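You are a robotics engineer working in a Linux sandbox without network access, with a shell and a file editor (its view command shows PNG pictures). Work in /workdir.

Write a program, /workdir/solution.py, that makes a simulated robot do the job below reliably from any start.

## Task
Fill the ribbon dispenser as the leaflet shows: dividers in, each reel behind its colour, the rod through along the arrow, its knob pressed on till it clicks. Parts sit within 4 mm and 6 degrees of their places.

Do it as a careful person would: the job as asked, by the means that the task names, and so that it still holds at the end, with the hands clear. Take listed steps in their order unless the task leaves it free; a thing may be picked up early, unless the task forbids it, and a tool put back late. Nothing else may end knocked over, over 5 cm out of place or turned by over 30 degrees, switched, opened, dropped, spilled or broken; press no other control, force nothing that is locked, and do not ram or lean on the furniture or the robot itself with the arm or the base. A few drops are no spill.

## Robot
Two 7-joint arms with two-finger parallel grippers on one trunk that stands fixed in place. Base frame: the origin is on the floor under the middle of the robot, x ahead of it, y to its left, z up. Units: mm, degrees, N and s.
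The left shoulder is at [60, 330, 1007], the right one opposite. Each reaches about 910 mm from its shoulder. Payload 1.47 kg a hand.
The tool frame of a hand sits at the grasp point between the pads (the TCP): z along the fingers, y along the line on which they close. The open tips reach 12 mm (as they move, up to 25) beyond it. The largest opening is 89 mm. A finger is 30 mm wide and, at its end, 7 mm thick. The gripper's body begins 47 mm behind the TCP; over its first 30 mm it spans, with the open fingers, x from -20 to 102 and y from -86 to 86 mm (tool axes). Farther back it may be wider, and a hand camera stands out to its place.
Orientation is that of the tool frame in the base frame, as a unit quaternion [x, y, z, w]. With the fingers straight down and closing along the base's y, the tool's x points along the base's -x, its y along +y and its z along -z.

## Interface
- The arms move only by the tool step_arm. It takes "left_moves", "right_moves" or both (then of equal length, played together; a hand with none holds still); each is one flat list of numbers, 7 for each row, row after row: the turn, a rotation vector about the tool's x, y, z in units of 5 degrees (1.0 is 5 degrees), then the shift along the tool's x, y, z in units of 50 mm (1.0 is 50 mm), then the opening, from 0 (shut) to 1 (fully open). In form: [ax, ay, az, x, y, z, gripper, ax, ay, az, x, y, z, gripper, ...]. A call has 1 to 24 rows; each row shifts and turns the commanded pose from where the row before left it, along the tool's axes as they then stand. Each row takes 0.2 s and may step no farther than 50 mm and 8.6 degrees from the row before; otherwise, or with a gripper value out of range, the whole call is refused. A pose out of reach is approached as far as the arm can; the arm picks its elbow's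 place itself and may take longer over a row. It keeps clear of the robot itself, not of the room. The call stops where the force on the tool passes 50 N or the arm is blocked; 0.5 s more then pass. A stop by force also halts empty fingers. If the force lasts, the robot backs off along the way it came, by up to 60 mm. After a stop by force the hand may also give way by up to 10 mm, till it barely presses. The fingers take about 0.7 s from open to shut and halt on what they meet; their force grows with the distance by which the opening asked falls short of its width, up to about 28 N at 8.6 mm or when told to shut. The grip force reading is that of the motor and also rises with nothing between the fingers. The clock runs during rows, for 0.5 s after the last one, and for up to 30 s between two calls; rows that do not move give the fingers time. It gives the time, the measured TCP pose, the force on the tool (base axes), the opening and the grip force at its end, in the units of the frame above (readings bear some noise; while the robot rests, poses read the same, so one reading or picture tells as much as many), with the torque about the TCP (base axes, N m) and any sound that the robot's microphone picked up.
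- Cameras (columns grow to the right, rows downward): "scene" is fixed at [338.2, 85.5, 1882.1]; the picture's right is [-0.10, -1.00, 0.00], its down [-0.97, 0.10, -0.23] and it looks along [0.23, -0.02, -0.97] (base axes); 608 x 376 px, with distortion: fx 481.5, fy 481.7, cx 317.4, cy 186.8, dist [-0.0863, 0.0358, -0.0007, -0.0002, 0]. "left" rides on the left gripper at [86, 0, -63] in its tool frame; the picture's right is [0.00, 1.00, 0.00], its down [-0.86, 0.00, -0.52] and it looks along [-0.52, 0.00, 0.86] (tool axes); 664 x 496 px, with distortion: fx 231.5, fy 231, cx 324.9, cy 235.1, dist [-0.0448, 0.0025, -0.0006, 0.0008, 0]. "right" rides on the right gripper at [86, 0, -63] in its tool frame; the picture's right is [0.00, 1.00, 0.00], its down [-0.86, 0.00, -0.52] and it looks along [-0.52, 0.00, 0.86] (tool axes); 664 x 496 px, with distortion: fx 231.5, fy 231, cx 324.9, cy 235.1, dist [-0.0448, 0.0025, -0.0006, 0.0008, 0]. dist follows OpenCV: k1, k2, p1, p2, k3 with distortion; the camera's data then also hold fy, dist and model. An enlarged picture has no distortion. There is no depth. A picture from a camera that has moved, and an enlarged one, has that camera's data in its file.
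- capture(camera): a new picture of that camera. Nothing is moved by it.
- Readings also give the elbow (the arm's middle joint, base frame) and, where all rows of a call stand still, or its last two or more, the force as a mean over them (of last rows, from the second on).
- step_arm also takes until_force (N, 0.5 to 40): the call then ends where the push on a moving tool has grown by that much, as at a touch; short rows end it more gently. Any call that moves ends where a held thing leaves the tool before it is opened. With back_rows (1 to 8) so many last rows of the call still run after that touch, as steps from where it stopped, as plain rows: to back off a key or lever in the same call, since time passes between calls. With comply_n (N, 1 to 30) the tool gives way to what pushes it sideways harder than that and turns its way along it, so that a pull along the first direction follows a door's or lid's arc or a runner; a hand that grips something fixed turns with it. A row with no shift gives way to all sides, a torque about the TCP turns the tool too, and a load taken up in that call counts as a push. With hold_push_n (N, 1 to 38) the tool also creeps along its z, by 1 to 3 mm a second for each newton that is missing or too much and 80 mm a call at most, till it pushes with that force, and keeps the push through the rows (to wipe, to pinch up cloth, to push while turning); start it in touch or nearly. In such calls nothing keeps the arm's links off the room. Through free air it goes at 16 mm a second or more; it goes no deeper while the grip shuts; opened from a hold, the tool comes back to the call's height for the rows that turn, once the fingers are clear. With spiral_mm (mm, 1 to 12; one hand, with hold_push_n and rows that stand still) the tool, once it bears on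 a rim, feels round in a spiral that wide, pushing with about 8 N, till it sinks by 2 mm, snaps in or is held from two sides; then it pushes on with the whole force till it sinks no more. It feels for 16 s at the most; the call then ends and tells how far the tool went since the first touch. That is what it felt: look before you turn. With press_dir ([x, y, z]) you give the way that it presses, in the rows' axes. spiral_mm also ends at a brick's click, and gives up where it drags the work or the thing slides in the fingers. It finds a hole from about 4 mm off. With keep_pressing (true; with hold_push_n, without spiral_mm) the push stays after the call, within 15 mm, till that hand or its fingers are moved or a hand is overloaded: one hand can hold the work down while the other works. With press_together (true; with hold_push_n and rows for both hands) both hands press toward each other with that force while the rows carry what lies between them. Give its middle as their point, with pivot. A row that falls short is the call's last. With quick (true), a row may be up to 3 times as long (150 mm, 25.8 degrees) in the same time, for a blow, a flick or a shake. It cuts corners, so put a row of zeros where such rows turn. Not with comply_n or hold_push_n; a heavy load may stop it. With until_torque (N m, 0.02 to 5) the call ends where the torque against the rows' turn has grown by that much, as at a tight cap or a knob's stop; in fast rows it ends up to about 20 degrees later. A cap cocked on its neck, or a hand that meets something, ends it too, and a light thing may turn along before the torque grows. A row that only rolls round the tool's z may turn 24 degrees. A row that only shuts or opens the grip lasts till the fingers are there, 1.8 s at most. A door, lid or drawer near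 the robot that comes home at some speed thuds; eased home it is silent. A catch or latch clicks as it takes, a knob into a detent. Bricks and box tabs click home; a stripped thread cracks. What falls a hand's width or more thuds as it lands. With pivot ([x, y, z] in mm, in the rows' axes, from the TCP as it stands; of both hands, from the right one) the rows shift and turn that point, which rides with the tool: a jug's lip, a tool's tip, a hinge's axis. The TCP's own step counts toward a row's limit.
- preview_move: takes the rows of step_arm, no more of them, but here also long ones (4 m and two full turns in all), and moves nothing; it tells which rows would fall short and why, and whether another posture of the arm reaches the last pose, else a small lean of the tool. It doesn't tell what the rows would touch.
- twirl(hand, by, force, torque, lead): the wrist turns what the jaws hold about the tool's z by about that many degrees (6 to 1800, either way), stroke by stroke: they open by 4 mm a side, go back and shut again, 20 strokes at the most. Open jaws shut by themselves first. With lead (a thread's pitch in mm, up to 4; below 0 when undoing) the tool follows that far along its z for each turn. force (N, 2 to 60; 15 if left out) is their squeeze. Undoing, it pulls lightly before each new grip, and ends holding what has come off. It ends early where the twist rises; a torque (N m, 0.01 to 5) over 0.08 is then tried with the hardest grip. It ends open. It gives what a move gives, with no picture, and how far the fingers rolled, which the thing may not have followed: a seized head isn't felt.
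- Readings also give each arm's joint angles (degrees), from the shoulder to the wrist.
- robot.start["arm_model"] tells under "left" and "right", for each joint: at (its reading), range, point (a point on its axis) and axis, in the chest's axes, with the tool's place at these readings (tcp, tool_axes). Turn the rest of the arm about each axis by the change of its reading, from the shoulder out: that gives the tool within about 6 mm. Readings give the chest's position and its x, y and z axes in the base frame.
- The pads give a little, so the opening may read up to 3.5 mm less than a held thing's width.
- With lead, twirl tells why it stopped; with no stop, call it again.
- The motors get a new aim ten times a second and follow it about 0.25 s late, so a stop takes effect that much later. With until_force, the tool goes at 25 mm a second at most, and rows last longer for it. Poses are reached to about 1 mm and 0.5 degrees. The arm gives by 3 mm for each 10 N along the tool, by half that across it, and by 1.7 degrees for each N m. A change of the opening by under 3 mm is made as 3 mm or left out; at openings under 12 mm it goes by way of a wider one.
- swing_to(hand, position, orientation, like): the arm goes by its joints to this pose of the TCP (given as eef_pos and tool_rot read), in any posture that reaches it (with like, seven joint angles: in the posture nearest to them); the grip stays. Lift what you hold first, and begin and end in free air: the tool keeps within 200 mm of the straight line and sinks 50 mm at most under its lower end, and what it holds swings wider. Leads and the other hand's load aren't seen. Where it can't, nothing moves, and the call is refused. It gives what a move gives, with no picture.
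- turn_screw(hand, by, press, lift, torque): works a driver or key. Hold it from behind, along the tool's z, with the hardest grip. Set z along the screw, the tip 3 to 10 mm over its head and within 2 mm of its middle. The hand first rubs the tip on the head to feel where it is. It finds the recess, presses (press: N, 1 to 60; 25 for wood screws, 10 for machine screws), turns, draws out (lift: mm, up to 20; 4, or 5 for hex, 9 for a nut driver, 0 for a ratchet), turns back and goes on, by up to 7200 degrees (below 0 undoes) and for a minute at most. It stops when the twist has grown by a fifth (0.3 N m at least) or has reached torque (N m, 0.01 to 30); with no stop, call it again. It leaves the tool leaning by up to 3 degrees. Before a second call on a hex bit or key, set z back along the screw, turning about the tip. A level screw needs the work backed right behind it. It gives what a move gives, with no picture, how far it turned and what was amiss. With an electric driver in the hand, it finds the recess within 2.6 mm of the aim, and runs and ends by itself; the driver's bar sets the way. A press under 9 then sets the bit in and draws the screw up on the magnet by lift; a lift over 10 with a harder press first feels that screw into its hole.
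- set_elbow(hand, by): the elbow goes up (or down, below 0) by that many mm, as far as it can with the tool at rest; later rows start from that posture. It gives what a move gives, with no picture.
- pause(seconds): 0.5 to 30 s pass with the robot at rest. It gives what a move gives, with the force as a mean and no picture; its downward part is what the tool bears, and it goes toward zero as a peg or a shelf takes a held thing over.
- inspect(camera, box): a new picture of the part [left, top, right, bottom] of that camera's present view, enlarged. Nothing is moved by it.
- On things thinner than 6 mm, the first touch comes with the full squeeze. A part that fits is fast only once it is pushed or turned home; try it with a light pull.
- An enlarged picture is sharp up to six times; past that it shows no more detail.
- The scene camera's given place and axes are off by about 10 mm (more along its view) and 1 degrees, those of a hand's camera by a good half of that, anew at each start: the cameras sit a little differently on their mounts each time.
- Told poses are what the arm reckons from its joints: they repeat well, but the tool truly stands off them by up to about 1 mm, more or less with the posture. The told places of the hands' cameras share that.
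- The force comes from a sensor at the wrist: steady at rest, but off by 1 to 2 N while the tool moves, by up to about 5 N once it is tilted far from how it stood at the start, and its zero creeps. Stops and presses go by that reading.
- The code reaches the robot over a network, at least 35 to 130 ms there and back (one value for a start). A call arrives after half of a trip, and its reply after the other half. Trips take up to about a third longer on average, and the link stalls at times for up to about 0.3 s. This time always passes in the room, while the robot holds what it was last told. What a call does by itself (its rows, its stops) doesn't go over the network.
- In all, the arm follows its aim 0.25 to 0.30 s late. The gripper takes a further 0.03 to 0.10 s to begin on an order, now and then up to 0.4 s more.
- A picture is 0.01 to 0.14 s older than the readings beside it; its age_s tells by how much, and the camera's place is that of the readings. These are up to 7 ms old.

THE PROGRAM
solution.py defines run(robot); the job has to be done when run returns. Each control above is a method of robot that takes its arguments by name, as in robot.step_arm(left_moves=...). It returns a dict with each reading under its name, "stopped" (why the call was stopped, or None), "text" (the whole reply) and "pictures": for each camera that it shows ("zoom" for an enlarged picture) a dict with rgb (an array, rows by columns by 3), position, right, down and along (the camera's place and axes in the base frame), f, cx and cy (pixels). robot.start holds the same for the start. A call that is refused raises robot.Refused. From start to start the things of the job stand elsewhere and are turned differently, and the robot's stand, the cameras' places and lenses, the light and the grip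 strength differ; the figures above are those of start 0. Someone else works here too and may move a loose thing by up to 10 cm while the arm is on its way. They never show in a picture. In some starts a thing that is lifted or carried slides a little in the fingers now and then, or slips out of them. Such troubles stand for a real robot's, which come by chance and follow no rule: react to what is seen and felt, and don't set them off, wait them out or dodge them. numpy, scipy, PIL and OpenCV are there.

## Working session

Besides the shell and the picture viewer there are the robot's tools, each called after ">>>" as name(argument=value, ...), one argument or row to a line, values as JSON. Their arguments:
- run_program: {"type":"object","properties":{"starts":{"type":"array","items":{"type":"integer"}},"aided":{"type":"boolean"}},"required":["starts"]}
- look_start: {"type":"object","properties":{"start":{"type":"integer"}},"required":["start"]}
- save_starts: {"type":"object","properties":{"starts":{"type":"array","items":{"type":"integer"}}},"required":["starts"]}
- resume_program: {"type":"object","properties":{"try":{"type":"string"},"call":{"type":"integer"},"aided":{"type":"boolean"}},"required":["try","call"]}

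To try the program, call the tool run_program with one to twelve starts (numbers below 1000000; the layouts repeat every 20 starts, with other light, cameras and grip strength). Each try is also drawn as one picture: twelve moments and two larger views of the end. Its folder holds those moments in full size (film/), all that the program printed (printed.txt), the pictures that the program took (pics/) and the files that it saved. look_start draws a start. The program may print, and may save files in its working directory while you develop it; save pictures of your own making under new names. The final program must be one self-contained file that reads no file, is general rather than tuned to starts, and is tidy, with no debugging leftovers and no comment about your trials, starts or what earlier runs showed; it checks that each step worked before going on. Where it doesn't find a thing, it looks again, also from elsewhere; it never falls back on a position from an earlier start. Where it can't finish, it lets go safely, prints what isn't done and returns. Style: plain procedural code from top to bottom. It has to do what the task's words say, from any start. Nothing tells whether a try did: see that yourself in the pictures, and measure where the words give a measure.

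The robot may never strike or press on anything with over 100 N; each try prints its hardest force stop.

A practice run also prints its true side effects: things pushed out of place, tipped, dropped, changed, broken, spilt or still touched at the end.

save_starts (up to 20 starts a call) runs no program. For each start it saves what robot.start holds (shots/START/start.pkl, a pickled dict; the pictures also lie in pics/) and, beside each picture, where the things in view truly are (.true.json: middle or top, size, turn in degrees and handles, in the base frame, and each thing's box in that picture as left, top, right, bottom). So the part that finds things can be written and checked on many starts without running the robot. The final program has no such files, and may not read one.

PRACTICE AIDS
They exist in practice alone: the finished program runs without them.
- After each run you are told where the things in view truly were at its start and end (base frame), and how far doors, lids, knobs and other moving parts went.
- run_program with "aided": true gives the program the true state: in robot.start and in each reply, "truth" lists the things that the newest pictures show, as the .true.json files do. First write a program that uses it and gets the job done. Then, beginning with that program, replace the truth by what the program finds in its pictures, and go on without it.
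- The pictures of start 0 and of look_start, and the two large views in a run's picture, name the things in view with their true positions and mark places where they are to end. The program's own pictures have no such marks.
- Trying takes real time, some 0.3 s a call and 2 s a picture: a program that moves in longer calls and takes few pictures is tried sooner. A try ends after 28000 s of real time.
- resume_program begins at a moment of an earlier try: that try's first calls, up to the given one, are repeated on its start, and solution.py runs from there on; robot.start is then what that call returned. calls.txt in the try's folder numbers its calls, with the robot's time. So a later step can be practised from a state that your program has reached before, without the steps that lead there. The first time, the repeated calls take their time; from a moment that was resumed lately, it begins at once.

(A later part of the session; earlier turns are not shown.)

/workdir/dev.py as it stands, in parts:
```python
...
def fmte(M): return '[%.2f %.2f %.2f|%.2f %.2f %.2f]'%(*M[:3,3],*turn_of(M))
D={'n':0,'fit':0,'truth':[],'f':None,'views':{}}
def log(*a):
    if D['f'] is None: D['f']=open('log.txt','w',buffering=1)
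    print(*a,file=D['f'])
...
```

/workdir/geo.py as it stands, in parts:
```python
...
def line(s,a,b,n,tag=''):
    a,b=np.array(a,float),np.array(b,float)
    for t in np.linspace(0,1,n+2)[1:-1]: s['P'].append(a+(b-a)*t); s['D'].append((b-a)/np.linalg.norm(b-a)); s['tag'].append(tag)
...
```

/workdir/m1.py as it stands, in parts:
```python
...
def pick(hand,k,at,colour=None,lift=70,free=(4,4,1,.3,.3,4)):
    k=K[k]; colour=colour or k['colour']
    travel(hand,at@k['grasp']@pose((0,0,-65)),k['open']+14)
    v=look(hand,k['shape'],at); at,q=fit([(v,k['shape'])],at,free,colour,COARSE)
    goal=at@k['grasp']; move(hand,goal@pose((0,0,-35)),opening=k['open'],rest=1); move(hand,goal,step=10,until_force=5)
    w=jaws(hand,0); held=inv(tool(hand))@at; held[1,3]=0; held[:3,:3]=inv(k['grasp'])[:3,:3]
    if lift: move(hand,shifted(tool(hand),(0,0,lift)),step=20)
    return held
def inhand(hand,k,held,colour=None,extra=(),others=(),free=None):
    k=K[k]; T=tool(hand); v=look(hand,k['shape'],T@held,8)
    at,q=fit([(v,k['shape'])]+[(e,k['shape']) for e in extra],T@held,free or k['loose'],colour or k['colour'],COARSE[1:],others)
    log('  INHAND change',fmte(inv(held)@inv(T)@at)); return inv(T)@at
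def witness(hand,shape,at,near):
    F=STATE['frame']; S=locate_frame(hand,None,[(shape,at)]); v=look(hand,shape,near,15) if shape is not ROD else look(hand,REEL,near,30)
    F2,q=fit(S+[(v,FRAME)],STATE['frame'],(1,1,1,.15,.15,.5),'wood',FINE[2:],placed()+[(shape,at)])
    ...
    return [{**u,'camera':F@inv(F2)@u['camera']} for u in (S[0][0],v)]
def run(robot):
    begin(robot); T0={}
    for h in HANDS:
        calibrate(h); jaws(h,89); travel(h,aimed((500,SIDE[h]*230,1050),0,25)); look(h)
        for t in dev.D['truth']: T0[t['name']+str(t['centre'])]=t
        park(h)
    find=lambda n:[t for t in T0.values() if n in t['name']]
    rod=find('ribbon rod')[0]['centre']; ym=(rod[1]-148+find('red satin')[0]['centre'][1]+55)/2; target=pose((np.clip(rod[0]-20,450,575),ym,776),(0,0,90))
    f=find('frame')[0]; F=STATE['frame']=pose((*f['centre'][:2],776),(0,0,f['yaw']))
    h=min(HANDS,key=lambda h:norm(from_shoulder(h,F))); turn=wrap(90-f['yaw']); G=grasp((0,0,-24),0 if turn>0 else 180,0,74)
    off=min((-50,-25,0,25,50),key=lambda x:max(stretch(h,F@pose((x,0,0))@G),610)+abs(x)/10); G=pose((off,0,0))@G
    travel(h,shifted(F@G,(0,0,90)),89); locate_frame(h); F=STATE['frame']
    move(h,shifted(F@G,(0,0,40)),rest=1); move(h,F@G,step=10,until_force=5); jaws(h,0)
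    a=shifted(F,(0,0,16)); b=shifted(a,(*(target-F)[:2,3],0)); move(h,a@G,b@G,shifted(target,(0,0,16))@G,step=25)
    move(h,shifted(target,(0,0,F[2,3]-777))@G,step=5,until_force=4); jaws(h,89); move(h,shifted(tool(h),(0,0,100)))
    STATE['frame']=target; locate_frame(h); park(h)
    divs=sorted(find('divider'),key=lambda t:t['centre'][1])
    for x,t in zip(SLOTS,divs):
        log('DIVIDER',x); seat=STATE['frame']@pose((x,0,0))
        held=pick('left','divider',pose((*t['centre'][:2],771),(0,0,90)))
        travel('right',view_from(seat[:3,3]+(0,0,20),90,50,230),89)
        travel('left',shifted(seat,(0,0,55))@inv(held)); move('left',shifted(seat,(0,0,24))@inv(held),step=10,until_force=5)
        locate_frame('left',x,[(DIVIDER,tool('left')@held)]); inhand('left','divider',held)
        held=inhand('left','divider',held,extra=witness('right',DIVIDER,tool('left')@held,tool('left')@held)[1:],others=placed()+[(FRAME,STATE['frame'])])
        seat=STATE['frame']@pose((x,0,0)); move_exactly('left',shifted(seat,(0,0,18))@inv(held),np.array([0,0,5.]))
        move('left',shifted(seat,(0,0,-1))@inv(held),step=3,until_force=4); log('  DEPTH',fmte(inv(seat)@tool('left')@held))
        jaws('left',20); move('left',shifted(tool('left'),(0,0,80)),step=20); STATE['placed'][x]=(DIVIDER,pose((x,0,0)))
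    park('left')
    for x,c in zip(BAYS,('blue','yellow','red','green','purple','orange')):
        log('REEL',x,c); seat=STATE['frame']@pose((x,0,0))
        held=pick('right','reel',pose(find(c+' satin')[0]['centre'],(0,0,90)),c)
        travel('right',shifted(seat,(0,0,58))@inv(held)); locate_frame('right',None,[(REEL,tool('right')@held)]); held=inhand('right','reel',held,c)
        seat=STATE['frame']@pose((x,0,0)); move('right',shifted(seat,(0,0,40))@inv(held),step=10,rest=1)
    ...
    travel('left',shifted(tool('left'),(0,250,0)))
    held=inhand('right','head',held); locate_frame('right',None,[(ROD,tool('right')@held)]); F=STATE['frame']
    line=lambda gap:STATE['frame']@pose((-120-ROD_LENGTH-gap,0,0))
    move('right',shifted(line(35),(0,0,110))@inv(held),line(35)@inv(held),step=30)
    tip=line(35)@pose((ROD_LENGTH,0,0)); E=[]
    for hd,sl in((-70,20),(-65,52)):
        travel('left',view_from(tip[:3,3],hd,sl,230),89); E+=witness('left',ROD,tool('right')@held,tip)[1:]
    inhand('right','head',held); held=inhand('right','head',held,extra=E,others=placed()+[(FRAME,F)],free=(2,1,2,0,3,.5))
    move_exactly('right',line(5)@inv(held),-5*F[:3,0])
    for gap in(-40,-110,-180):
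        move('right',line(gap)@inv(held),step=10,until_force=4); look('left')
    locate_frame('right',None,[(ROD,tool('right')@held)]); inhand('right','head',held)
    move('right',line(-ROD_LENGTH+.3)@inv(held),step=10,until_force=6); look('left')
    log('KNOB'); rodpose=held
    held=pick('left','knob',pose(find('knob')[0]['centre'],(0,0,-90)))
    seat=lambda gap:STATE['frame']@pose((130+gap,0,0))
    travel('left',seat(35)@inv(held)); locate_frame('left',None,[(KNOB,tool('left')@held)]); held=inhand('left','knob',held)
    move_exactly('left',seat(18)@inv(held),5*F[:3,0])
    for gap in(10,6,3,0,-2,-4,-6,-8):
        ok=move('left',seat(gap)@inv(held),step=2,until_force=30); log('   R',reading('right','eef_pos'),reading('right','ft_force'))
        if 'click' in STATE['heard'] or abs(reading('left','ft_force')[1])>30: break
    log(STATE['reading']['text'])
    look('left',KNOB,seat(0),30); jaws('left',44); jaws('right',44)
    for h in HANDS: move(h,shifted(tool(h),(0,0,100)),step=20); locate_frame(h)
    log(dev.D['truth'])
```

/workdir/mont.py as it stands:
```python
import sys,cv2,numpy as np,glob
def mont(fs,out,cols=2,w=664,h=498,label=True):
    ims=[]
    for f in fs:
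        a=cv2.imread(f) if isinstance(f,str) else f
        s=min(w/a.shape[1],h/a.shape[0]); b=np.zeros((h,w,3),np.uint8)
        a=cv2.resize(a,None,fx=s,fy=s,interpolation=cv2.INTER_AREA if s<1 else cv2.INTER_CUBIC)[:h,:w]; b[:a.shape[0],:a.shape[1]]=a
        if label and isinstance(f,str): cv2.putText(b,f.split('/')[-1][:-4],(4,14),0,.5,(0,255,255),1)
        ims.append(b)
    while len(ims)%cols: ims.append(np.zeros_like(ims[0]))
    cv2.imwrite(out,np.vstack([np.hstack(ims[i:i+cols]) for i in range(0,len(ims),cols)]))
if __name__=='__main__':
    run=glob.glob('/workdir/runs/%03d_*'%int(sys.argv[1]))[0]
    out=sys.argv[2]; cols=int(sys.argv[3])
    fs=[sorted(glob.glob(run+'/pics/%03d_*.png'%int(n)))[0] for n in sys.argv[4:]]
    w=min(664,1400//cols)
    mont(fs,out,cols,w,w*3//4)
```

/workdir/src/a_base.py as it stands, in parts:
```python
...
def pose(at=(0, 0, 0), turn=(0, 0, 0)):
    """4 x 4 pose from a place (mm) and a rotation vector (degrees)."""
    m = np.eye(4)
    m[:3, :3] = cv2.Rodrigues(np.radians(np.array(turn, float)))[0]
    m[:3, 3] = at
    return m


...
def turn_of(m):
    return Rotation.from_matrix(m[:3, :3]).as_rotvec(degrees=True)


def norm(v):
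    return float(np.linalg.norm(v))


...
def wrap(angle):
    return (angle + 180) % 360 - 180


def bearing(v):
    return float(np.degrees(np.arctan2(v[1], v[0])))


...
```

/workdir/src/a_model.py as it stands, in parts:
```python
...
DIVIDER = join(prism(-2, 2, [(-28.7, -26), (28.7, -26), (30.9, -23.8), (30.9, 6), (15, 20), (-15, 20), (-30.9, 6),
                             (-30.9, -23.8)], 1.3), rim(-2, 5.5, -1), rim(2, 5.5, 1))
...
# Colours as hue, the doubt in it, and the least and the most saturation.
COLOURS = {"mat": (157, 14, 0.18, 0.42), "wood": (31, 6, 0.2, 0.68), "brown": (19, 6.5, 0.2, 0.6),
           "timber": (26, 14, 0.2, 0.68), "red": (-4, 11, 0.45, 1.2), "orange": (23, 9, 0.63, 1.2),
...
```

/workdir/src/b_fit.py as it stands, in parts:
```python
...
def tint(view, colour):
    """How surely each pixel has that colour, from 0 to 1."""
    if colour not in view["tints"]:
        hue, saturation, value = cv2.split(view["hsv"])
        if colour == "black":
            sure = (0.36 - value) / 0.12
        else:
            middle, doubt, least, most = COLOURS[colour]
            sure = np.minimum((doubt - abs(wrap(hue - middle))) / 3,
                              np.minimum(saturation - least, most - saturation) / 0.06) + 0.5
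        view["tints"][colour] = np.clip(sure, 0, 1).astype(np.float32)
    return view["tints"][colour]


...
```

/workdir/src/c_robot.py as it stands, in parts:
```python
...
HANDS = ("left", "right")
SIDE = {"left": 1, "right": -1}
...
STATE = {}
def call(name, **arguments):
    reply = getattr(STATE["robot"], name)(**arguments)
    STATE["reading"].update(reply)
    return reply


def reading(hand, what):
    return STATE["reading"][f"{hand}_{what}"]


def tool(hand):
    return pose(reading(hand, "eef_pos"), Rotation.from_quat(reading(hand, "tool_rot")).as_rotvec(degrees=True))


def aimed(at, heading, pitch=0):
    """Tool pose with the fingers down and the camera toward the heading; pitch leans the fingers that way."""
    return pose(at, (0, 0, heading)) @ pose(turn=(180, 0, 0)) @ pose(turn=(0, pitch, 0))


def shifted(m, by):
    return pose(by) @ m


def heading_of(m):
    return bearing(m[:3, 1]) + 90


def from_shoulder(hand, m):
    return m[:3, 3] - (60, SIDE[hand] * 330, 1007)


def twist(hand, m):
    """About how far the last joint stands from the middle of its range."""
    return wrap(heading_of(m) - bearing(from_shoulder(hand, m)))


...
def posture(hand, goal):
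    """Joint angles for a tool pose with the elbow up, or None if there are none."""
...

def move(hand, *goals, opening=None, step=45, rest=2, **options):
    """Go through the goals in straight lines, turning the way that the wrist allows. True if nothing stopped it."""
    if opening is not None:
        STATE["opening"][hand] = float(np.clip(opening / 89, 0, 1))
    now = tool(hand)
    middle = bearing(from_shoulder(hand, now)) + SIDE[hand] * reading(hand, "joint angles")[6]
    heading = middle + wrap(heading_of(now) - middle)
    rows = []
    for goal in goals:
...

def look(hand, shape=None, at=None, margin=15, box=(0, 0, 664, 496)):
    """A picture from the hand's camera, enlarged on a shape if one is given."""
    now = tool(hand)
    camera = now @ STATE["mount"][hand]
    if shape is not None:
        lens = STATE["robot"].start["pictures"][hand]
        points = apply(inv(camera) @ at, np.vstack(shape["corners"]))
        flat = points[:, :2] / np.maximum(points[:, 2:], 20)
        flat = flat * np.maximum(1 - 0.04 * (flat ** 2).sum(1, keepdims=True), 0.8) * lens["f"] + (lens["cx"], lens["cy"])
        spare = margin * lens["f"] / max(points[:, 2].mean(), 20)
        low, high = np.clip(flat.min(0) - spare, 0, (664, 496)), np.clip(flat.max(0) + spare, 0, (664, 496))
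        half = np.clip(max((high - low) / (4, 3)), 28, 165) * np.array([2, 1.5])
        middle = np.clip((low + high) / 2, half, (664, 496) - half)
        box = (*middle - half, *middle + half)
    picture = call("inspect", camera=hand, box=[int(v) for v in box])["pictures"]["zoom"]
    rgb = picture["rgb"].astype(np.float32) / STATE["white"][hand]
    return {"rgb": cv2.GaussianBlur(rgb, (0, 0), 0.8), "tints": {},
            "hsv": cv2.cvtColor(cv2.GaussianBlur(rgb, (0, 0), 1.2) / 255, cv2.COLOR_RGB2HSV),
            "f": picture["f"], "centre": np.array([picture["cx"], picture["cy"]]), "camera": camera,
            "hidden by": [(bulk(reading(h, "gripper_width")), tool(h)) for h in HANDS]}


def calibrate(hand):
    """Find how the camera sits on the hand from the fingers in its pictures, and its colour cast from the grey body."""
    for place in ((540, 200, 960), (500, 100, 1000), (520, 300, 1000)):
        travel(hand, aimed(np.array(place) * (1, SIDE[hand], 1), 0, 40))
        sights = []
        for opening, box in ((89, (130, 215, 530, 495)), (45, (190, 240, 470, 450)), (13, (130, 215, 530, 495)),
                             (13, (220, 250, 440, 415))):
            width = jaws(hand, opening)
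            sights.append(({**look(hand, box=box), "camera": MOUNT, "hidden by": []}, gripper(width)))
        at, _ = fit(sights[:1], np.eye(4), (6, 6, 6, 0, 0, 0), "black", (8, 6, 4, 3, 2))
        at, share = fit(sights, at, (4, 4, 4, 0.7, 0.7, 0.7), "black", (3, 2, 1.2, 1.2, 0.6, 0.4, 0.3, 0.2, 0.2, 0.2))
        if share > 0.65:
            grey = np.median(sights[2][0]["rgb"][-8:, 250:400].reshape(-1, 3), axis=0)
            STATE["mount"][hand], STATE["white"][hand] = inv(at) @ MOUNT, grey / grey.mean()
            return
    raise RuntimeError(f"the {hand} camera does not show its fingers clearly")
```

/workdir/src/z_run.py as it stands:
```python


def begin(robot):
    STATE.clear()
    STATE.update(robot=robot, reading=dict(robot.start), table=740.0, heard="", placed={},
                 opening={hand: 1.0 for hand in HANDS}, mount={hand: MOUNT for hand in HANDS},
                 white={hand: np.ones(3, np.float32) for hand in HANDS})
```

View /workdir/my/a.png

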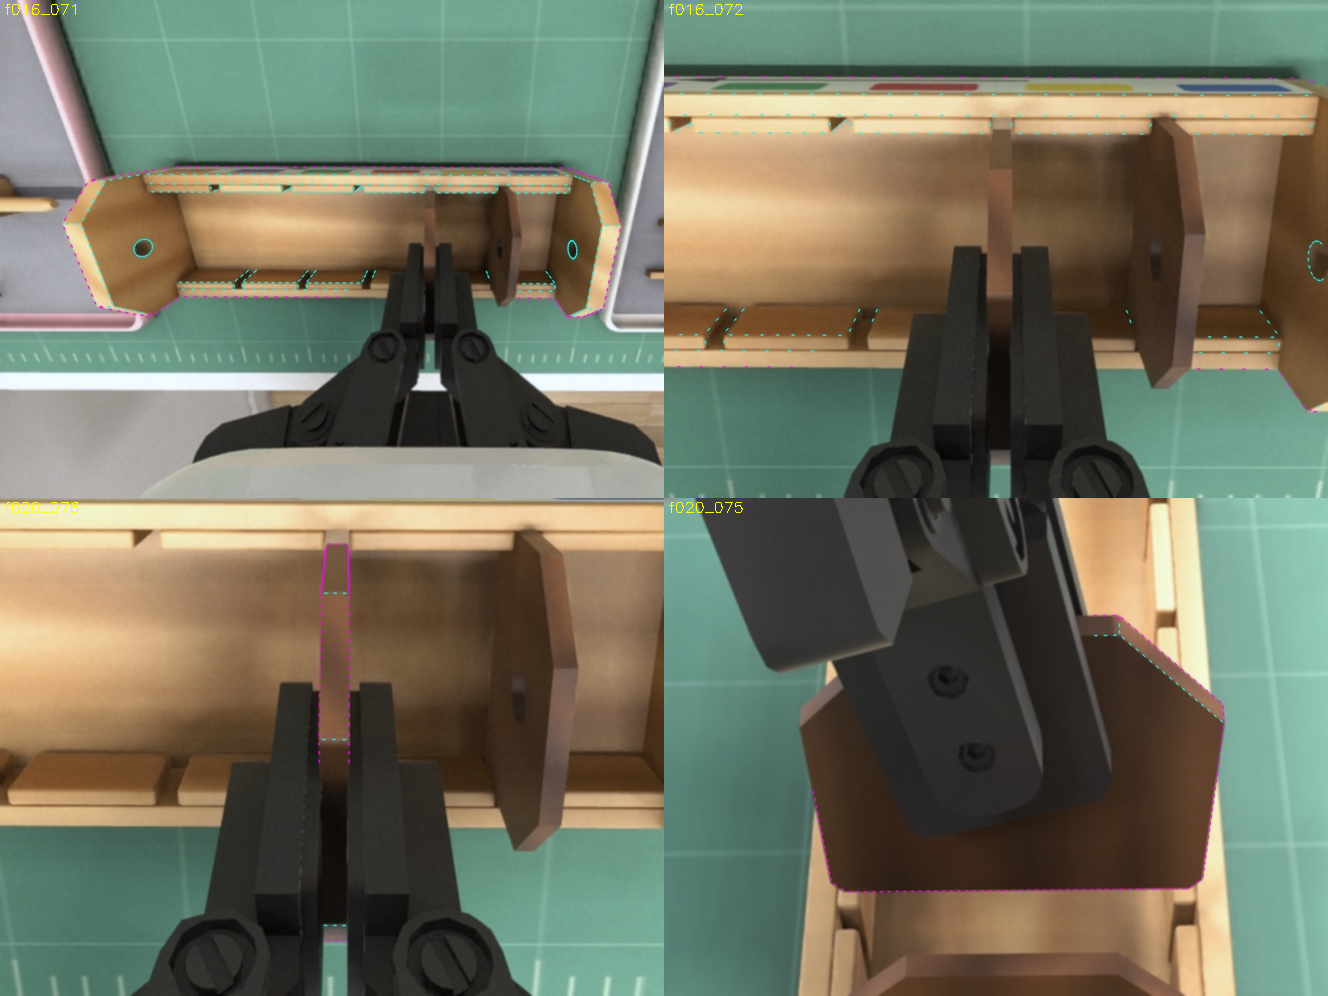

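```bash
cd /workdir && python3 - <<'E'
s=open('src/c_robot.py').read()
a=s.index('def move(hand, *goals'); b=s.index('def look(')
s=s[:a]+'''def aim(hand):
    """The pose that the arm was last told, from which its next rows count."""
    return STATE["aim"][hand]


def note_aim(hand, told):
    """Keep track of the told pose; where the arm ended elsewhere, take its reading. True if it got there."""
    off = inv(told) @ tool(hand)
    there = norm(off[:3, 3]) < 3 and norm(turn_of(off)) < 1.5
    STATE["aim"][hand] = told if there else tool(hand)
    return there


def move(hand, *goals, opening=None, step=45, rest=2, **options):
    """Go through the goals in straight lines, turning the way that the wrist allows. True if it got to the last."""
    if opening is not None:
        STATE["opening"][hand] = float(np.clip(opening / 89, 0, 1))
    way = [aim(hand)]
    middle = bearing(from_shoulder(hand, way[0])) + SIDE[hand] * reading(hand, "joint angles")[6]
    heading = middle + wrap(heading_of(way[0]) - middle)
    for goal in goals:
        start, end = way[-1], bearing(from_shoulder(hand, goal)) + twist(hand, goal)
        lean = pose(turn=(0, 0, -heading)) @ start
        change = turn_of(inv(lean) @ pose(turn=(0, 0, -end)) @ goal)
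        count = int(np.ceil(max(norm((goal - start)[:3, 3]) / step, (abs(end - heading) + norm(change)) / 8, 1)))
        for share in np.arange(1, count + 1) / count:
            way.append(pose(turn=(0, 0, heading + (end - heading) * share)) @ lean @ pose(turn=change * share))
            way[-1][:3, 3] = (start + (goal - start) * share)[:3, 3]
        heading = end
    way += way[-1:] * rest
    for first in range(0, len(way) - 1, 24):
        part = way[first:first + 25]
        rows = [inv(a) @ b for a, b in zip(part, part[1:])]
        flat = [float(v) for row in rows for v in (*turn_of(row) / 5, *row[:3, 3] / 50, STATE["opening"][hand])]
        reply = call("step_arm", **{f"{hand}_moves": flat}, **options)
        STATE["heard"] += reply["text"]
        if reply["stopped"]:
            fine = [shifted(a, (b - a)[:3, 3] * t) for a, b in zip(part, part[1:]) for t in np.linspace(0, 1, 30)]
            note_aim(hand, min(fine, key=lambda m: norm((m - tool(hand))[:3, 3])))
            return False
        if not note_aim(hand, part[-1]) and norm((part[-1] - tool(hand))[:3, 3]) > 10:
            return False
    return norm((way[-1] - tool(hand))[:3, 3]) < 3


def move_exactly(hand, goal, back, across):
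    """End on the goal, closely so in the direction across. Tiny steps don't move the arm: each starts from back."""
    for _ in range(5):
        move(hand, shifted(goal, back), goal, step=10)
        if abs((tool(hand) - goal)[:3, 3] @ across) < 0.25:
            break


def jaws(hand, opening):
    move(hand, opening=opening, rest=3)
    return reading(hand, "gripper_width")


def travel(hand, goal, opening=None):
    """Go up to where nothing stands, across by the joints, and down to the goal."""
    start, end = (shifted(m, (0, 0, max(0, STATE["table"] + 180 - m[2, 3]))) for m in (aim(hand), goal))
    angles = posture(hand, end)
    if angles is None or posture(hand, goal) is None:
        raise RuntimeError(f"the {hand} arm does not reach {goal[:3, 3].round()}")
    if start[2, 3] > aim(hand)[2, 3] + 3:
        move(hand, start, rest=0)
    if norm((end - start)[:3, 3]) > 60 or abs(angles - reading(hand, "joint angles")).max() > 25:
        call("swing_to", hand=hand, position=end[:3, 3].tolist(), like=angles.tolist(),
             orientation=Rotation.from_matrix(end[:3, :3]).as_quat().tolist())
        if not note_aim(hand, end):
            raise RuntimeError(f"the {hand} arm was stopped on its way")
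    if not move(hand, end, goal, opening=opening, step=35):
        raise RuntimeError(f"the {hand} arm was stopped on its way down")


def park(hand):
    middle = STATE["frame"][1, 3] if "frame" in STATE else 0
    travel(hand, aimed((430, middle / 2 + SIDE[hand] * 460, 1000), 0, 10))


'''+s[b:]
s=s.replace("aimed(np.array(place) * (1, SIDE[hand], 1), 0, 40)","aimed(np.array(place) * (1, SIDE[hand], 1), 0, 35)").replace("(540, 200, 960), (500, 100, 1000), (520, 300, 1000)","(540, 230, 980), (500, 130, 1020), (520, 350, 1020)")
open('src/c_robot.py','w').write(s)
s=open('src/z_run.py').read()
s+='''    STATE["aim"] = {hand: tool(hand) for hand in HANDS}
'''
open('src/z_run.py','w').write(s)
s=open('src/b_fit.py').read()
s=s.replace('''        else:
            middle, doubt''','''        elif colour == "frame":
            sure = np.maximum(tint(view, "wood"), 0.7 * (1 - tint(view, "mat")))
        else:
            middle, doubt''')
open('src/b_fit.py','w').write(s)
s=open('src/a_model.py').read()
s=s.replace('"mat": (157, 14, 0.18, 0.42)','"mat": (159, 16, 0.16, 0.5)')
open('src/a_model.py','w').write(s)
s=open('m1.py').read()
s=s.replace("'wood'","'frame'").replace("shifted(tool(","shifted(aim(")
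s=s.replace("move_exactly('left',shifted(seat,(0,0,18))@inv(held),np.array([0,0,5.]))","move_exactly('left',shifted(seat,(0,0,17.5))@inv(held),(0,0,4),seat[:3,0])")
s=s.replace("move_exactly('right',line(5)@inv(held),-5*F[:3,0])","move('right',line(5)@inv(held),step=10)").replace("move_exactly('left',seat(18)@inv(held),5*F[:3,0])","move('left',seat(18)@inv(held),step=10)")
s=s.replace("[(DIVIDER,tool('left')@held)]); inhand('left','divider',held)","[(DIVIDER,tool('left')@held)])")
s=s.replace("    log('  INHAND change',fmte(inv(held)@inv(T)@at)); return inv(T)@at","    log('  INHAND change',fmte(inv(held)@inv(T)@at))\n    if reading(hand,'gripper_width')<2: raise RuntimeError('lost')\n    return inv(T)@at")
s=s.replace("    w=jaws(hand,0); held","    if q<.5: raise RuntimeError('not there')\n    w=jaws(hand,0); held")
s=s.replace("def run(robot):\n","def run(robot):\n    try: job(robot)\n    except RuntimeError as e:\n        print(e); log(e); call('capture',camera='scene'); log([(t['name'],t['centre'],t.get('tilt')) for t in dev.D['truth']]); look('left'); look('right')\ndef job(robot):\n")
open('solution.py','w').write(s); open('m1.py','w').write(s)
E
cat > lg.sh <<'E'
#!/bin/bash
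# lg.sh RUN START FROM TO : compact log
awk "/$3/,/${4:-ZZZZ}/" /workdir/runs/$(printf %03d $1)_start$2/log.txt | sed 's/the force on the tool changed.*got/F/; s/ j \[.*\]//; s/\] \[[^]]*\] w/] w/' | cut -c1-${W:-170}
E
chmod +x lg.sh
```

```text
(no output)
```

>>> run_program(
  starts=[0,1,7],
  aided=true,
)

```text
start 0: the program ran to its end; ended at 509 s after 354 calls; force stops 0; side effects: none; picture: runs/010_start0/film.png
truly, at the start (base frame, mm): dispenser frame middle [581.0, -10.0, 768.0], turned 153.0 degrees; ribbon divider middle [687.0, 426.0, 768.0], turned -90.0 degrees; ribbon divider middle [687.0, 378.0, 768.0], turned -90.0 degrees; ribbon divider middle [687.0, 330.0, 768.0], turned -90.0 degrees; ribbon divider middle [687.0, 282.0, 768.0], turned -90.0 degrees; ribbon divider middle [687.0, 234.0, 768.0], turned -90.0 degrees; blue satin reel middle [670.0, -260.0, 771.0], turned -180.0 degrees; yellow satin reel middle [560.0, -335.0, 771.0], turned -180.0 degrees; red satin reel middle [560.0, -185.0, 771.0], turned -180.0 degrees; green satin reel middle [670.0, -185.0, 771.0], turned -180.0 degrees; purple satin reel middle [670.0, -335.0, 771.0], turned -180.0 degrees; orange satin reel middle [560.0, -260.0, 771.0], turned -180.0 degrees; ribbon rod middle [594.0, 330.0, 763.0], turned 0.0 degrees; rod end knob middle [535.0, 290.0, 762.0], turned -82.0 degrees
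truly, at the end (base frame, mm): dispenser frame middle [574.0, 20.0, 768.0], turned 90.0 degrees; ribbon divider middle [575.0, 96.0, 773.0], turned -90.0 degrees; ribbon divider middle [574.0, 58.0, 773.0], turned -90.0 degrees; ribbon divider middle [574.0, 20.0, 773.0], turned -90.0 degrees; ribbon divider middle [574.0, -18.0, 773.0], turned -90.0 degrees; ribbon divider middle [574.0, -55.0, 773.0], turned -90.0 degrees; blue satin reel middle [574.0, -74.0, 776.0], turned -180.0 degrees; yellow satin reel middle [574.0, -36.0, 776.0], turned -180.0 degrees; red satin reel middle [575.0, 1.0, 776.0], turned 1.0 degrees; green satin reel middle [574.0, 39.0, 776.0], turned 0.0 degrees; purple satin reel middle [574.0, 77.0, 776.0], turned 0.0 degrees; orange satin reel middle [574.0, 115.0, 776.0], turned -1.0 degrees; ribbon rod middle [575.0, 18.0, 775.0], turned 180.0 degrees; rod end knob middle [575.0, 152.0, 775.0], turned -176.0 degrees; white reel tray middle [631.0, -260.0, 746.0], turned -90.0 degrees; pink parts tray middle [634.0, 330.0, 752.0], turned -90.0 degrees

start 1: the program ran to its end; ended at 456 s after 334 calls; force stops 0; side effects: ribbon case is still touched; ribbon rod is still touched; picture: runs/010_start1/film.png
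truly, at the start (base frame, mm): dispenser frame middle [464.0, 3.0, 768.0], turned -168.0 degrees; ribbon divider middle [537.0, 326.0, 768.0], turned -90.0 degrees; ribbon divider middle [537.0, 278.0, 768.0], turned -90.0 degrees; ribbon divider middle [537.0, 230.0, 768.0], turned -90.0 degrees; ribbon divider middle [537.0, 182.0, 768.0], turned -90.0 degrees; ribbon divider middle [537.0, 134.0, 768.0], turned -90.0 degrees; blue satin reel middle [507.0, -342.0, 771.0], turned 178.0 degrees; yellow satin reel middle [394.0, -413.0, 771.0], turned 178.0 degrees; red satin reel middle [399.0, -263.0, 771.0], turned 178.0 degrees; green satin reel middle [509.0, -267.0, 771.0], turned 178.0 degrees; purple satin reel middle [504.0, -417.0, 771.0], turned 178.0 degrees; orange satin reel middle [397.0, -338.0, 771.0], turned 178.0 degrees; ribbon rod middle [444.0, 230.0, 763.0], turned 0.0 degrees; rod end knob middle [385.0, 190.0, 762.0], turned -82.0 degrees; pink parts tray middle [485.0, 230.0, 752.0], turned -90.0 degrees; white reel tray middle [467.0, -341.0, 746.0], turned -92.0 degrees
truly, at the end (base frame, mm): dispenser frame middle [451.0, 53.0, 768.0], turned 90.0 degrees; ribbon divider middle [451.0, 143.0, 781.0], turned -90.0 degrees; ribbon divider middle [451.0, 119.0, 781.0], turned -90.0 degrees; ribbon divider middle [452.0, 95.0, 781.0], turned -90.0 degrees; ribbon divider middle [451.0, 71.0, 781.0], turned -90.0 degrees; ribbon divider middle [451.0, -23.0, 773.0], turned -90.0 degrees; blue satin reel middle [450.0, -37.0, 776.0], turned 4.0 degrees; yellow satin reel middle [452.0, 3.0, 776.0], turned 0.0 degrees; red satin reel middle [453.0, 83.0, 776.0], turned -116.0 degrees; green satin reel middle [452.0, 107.0, 776.0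], turned -28.0 degrees; purple satin reel middle [452.0, 131.0, 776.0], turned -104.0 degrees; orange satin reel middle [454.0, 155.0, 776.0], turned -104.0 degrees; ribbon rod middle [452.0, -67.0, 776.0], turned -180.0 degrees; rod end knob middle [385.0, 281.0, 762.0], turned -85.0 degrees; white reel tray middle [467.0, -341.0, 746.0], turned -92.0 degrees; pink parts tray middle [485.0, 322.0, 752.0], turned -90.0 degrees
not there

start 7: the program ran to its end; ended at 447 s after 335 calls; force stops 0; side effects: ribbon purple on the floor; ribbon rod is still touched; picture: runs/010_start7/film.png
truly, at the start (base frame, mm): dispenser frame middle [638.0, -136.0, 768.0], turned -31.0 degrees; ribbon divider middle [737.0, 276.0, 768.0], turned -90.0 degrees; ribbon divider middle [737.0, 228.0, 768.0], turned -90.0 degrees; ribbon divider middle [737.0, 180.0, 768.0], turned -90.0 degrees; ribbon divider middle [737.0, 132.0, 768.0], turned -90.0 degrees; ribbon divider middle [737.0, 84.0, 768.0], turned -90.0 degrees; blue satin reel middle [732.0, -396.0, 771.0], turned -179.0 degrees; yellow satin reel middle [624.0, -473.0, 771.0], turned -179.0 degrees; red satin reel middle [620.0, -323.0, 771.0], turned -179.0 degrees; green satin reel middle [730.0, -321.0, 771.0], turned -179.0 degrees; purple satin reel middle [734.0, -471.0, 771.0], turned -179.0 degrees; orange satin reel middle [622.0, -398.0, 771.0], turned -179.0 degrees; ribbon rod middle [644.0, 180.0, 763.0], turned 0.0 degrees; rod end knob middle [585.0, 140.0, 762.0], turned -82.0 degrees
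truly, at the end (base frame, mm): dispenser frame middle [574.0, -8.0, 768.0], turned 92.0 degrees; ribbon divider middle [571.0, 102.0, 781.0], turned -88.0 degrees; ribbon divider middle [580.0, 58.0, 761.0], turned -178.0 degrees; ribbon divider middle [581.0, -11.0, 761.0], turned 2.0 degrees; ribbon divider middle [575.0, -46.0, 773.0], turned -89.0 degrees; ribbon divider middle [576.0, -84.0, 773.0], turned -88.0 degrees; blue satin reel middle [577.0, -104.0, 776.0], turned -178.0 degrees; yellow satin reel middle [576.0, -66.0, 776.0], turned -178.0 degrees; red satin reel middle [546.0, -9.0, 776.0], turned 48.0 degrees; green satin reel middle [570.0, 49.0, 771.0], turned -89.0 degrees; purple satin reel middle [-316.0, -2207.0, 26.0], turned -61.0 degrees; orange satin reel middle [574.0, 74.0, 794.0], turned 107.0 degrees; ribbon rod middle [577.0, -112.0, 777.0], turned -180.0 degrees; rod end knob middle [595.0, 224.0, 762.0], turned -90.0 degrees; pink parts tray middle [700.0, 249.0, 752.0], turned -99.0 degrees; white reel tray middle [692.0, -397.0, 746.0], turned -89.0 degrees
not there
```

```bash
cd /workdir && ls && wc -l src/*.py m1.py dev.py && cat src/a_base.py src/a_model.py
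```

```text
__pycache__
cal_fing.pkl
cal_frames.pkl
cal_mounts.pkl
dev.py
frame_x.npy
g_fing.pkl
g_fing.py
g_frame.py
g_parts.py
geo.py
gfit.py
lg.sh
lib0.py
lib1.py
m1.py
mont.py
my
pics
runs
shots
solution.py
src
start0
t1.py
t10.py
t11.py
t12.py
t2.py
t3.py
t4.py
t5.py
t6.py
t7.py
t8.py
t9.py
  103 src/a_base.py
   60 src/a_model.py
  115 src/b_fit.py
  201 src/c_robot.py
    8 src/z_run.py
  110 m1.py
   56 dev.py
  653 total
import cv2
import numpy as np
from scipy.spatial import ConvexHull
from scipy.spatial.transform import Rotation


# ---------------------------------------------------------------- poses and shapes

def pose(at=(0, 0, 0), turn=(0, 0, 0)):
    """4 x 4 pose from a place (mm) and a rotation vector (degrees)."""
    m = np.eye(4)
    m[:3, :3] = cv2.Rodrigues(np.radians(np.array(turn, float)))[0]
    m[:3, 3] = at
    return m


def inv(m):
    return np.linalg.inv(m)


def apply(m, points):
    return np.asarray(points, float) @ m[:3, :3].T + m[:3, 3]


def turn_of(m):
    return Rotation.from_matrix(m[:3, :3]).as_rotvec(degrees=True)


def norm(v):
    return float(np.linalg.norm(v))


def unit(v):
    return np.asarray(v, float) / np.maximum(np.linalg.norm(v, axis=-1, keepdims=True), 1e-9)


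def wrap(angle):
    return (angle + 180) % 360 - 180


def bearing(v):
    return float(np.degrees(np.arctan2(v[1], v[0])))


def solid(corners, gap):
    """Convex body. Each edge sample is a row: point, direction and the normals of the two faces."""
    corners = np.array(corners, float)
    hull = ConvexHull(corners)
    edges = []
    for i, face in enumerate(hull.simplices):
        for k, j in enumerate(hull.neighbors[i]):
            n1, n2 = hull.equations[i, :3], hull.equations[j, :3]
            if j > i and n1 @ n2 < 0.99999:
                a, b = corners[np.delete(face, k)]
                count = max(1, int(norm(b - a) / gap))
                edges += [[*(a + (b - a) * (t + 0.5) / count), *unit(b - a), *n1, *n2] for t in range(count)]
    return {"corners": [corners], "planes": [np.unique(hull.equations.round(5), axis=0)], "edges": np.array(edges)}


def prism(x0, x1, outline, gap):
    return solid([(x, y, z) for x in (x0, x1) for y, z in outline], gap)


def block(x0, x1, y0, y1, z0, z1, gap=5):
    return prism(x0, x1, [(y0, z0), (y1, z0), (y1, z1), (y0, z1)], gap)


def lathe(profile, gap):
    """Round body about x from (x, radius) pairs."""
    angles = np.arange(32) * np.pi / 16
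    return solid([(x, r * np.cos(a), r * np.sin(a)) for x, r in profile for a in angles], gap)


def rim(x, radius, facing):
    """The edge of a round hole about x."""
    rows = [[x, radius * np.cos(a), radius * np.sin(a), 0, -np.sin(a), np.cos(a), facing, 0, 0,
             0, -np.cos(a), -np.sin(a)] for a in np.arange(16) * np.pi / 8]
    return {"corners": [], "planes": [], "edges": np.array(rows)}


def join(*parts):
    """One shape from several, less the edges where they meet."""
    edges = []
    for part in parts:
        free = np.ones(len(part["edges"]), bool)
        for planes in (p for other in parts if other is not part and part["planes"] for p in other["planes"]):
            free &= (part["edges"][:, :3] @ planes[:, :3].T + planes[:, 3]).max(1) > 0.02
        edges.append(part["edges"][free])
    return {"corners": [c for part in parts for c in part["corners"]],
            "planes": [p for part in parts for p in part["planes"]], "edges": np.vstack(edges)}


def blocked(shape, points, eye):
    """Which points the shape hides from the eye, all in the shape's own axes."""
    hidden = np.zeros(len(points), bool)
    for planes in shape["planes"]:
        a = points @ planes[:, :3].T + planes[:, 3] + 0.05
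        b = planes[:, :3] @ eye + planes[:, 3] + 0.05
        t = a / np.where(a == b, 1e-9, a - b)
        enter = np.where((a > 0) & (b <= 0), t, 0).max(1)
        leave = np.where((a <= 0) & (b > 0), t, 1).min(1)
        hidden |= (enter < leave) & ~((a > 0) & (b > 0)).any(1)
    return hidden


def gripper(opening):
    """The fingers as the hand's camera sees them, and the front edge of the gripper's body."""
    z = tip_reach(opening)
    parts = []
    for side in (-1, 1):
        y = side * opening / 2
        pad = [(k * x, y + side * t, z - back) for t in (0.05, 2) for k in (-1, 1)
               for x, back in ((14.6, 1.8), (12.8, 0), (14.6, 35.5), (12.8, 37.3))]
        back = join(block(-16, 16, y + side * 2, y + side * 7, z - 39, z - 1.4, 1.5),
                    block(-7.8, 7.8, y + side * 7, y + side * 14, z - 39, z - 10.2, 1.5))
        back["edges"] = back["edges"][back["edges"][:, 2] > z - 27]
        parts += [solid(pad, 1.5), back]
    body = np.array([[24.45, y, -46.5, 0, 1, 0, 0, 0, -1, -1, 0, 0] for y in range(-22, 23, 2)])
    return join(*parts, {"corners": [], "planes": [], "edges": body})


def bulk(opening):
    """What a hand hides from view, with a little to spare."""
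    z = tip_reach(opening)
    parts = [block(-38, 26, -55, 55, -260, -45, 999)]
    for side in (-1, 1):
        y = side * opening / 2
        parts += [block(-16.8, 16.8, y - side * 0.3, y + side * 8, z - 42, z + 0.8, 999),
                  solid([(x, y + side * t, z - 9.5) for x in (-9, 9) for t in (2, 15)]
                        + [(x, side * t, -46) for x in (-19, 19) for t in (2 + opening / 5, 66 + opening / 4)], 999)]
    return {"planes": [planes for part in parts for planes in part["planes"]]}


def tip_reach(opening):
    """How far the finger tips stand beyond the TCP; the fingers swing on 55 mm links."""
    return float(np.sqrt(55 ** 2 - (opening / 2 - 9) ** 2) - 30.95)


# The parts. Each has its origin on the rod's line, x along that line and z up.
AXIS = 36
SLOTS = (-76, -38, 0, 38, 76)
BAYS = (-95, -57, -19, 19, 57, 95)
ROD_LENGTH = 254.5
FRAME = join(
    block(-120, 120, -37, 37, -36, -26, 6),
    *[prism(k * 112, k * 120, [(-37, -26), (37, -26), (37, 6), (21, 20), (-21, 20), (-37, 6)], 4) for k in (-1, 1)],
    *[block(-112, 112, k * 32, k * 37, -26, -10.5, 6) for k in (-1, 1)],
    *[block(max(x - 16.5, -112), x + 16.5 + (x > 90) / 2, k * 27.5, k * 32, -26, -11, 4) for x in BAYS for k in (-1, 1)],
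    *[rim(k * x, 4.5, k * facing) for x, facing in ((112, -1), (120, 1)) for k in (-1, 1)])
DIVIDER = join(prism(-2, 2, [(-28.7, -26), (28.7, -26), (30.9, -23.8), (30.9, 6), (15, 20), (-15, 20), (-30.9, 6),
                             (-30.9, -23.8)], 1.3), rim(-2, 5.5, -1), rim(2, 5.5, 1))
REEL = join(lathe([(-10, 26), (-9, 26)], 2), lathe([(-9, 23.5), (9, 23.5)], 2), lathe([(9, 26), (10, 26)], 2),
            *[rim(k * 10, r, k) for k in (-1, 1) for r in (9, 14)])
ROD = join(lathe([(-18, 9), (-16, 11), (-1, 11), (0, 10)], 1.5),
           lathe([(0, 4), (ROD_LENGTH - 5.5, 4), (ROD_LENGTH, 1.8)], 3))
KNOB = join(lathe([(-9.5, 10), (-8.5, 11), (7.5, 11), (9.5, 9)], 1.2), rim(-9.5, 4.9, -1))

# Colours as hue, the doubt in it, and the least and the most saturation.
COLOURS = {"mat": (159, 16, 0.16, 0.5), "wood": (31, 6, 0.2, 0.68), "brown": (19, 6.5, 0.2, 0.6),
           "timber": (26, 14, 0.2, 0.68), "red": (-4, 11, 0.45, 1.2), "orange": (23, 9, 0.63, 1.2),
           "yellow": (46, 8, 0.55, 1.2), "green": (135, 13, 0.41, 1.2), "blue": (216, 18, 0.35, 1.2),
           "purple": (272, 22, 0.28, 1.2)}
RIBBONS = ("red", "orange", "yellow", "green", "blue", "purple")
```

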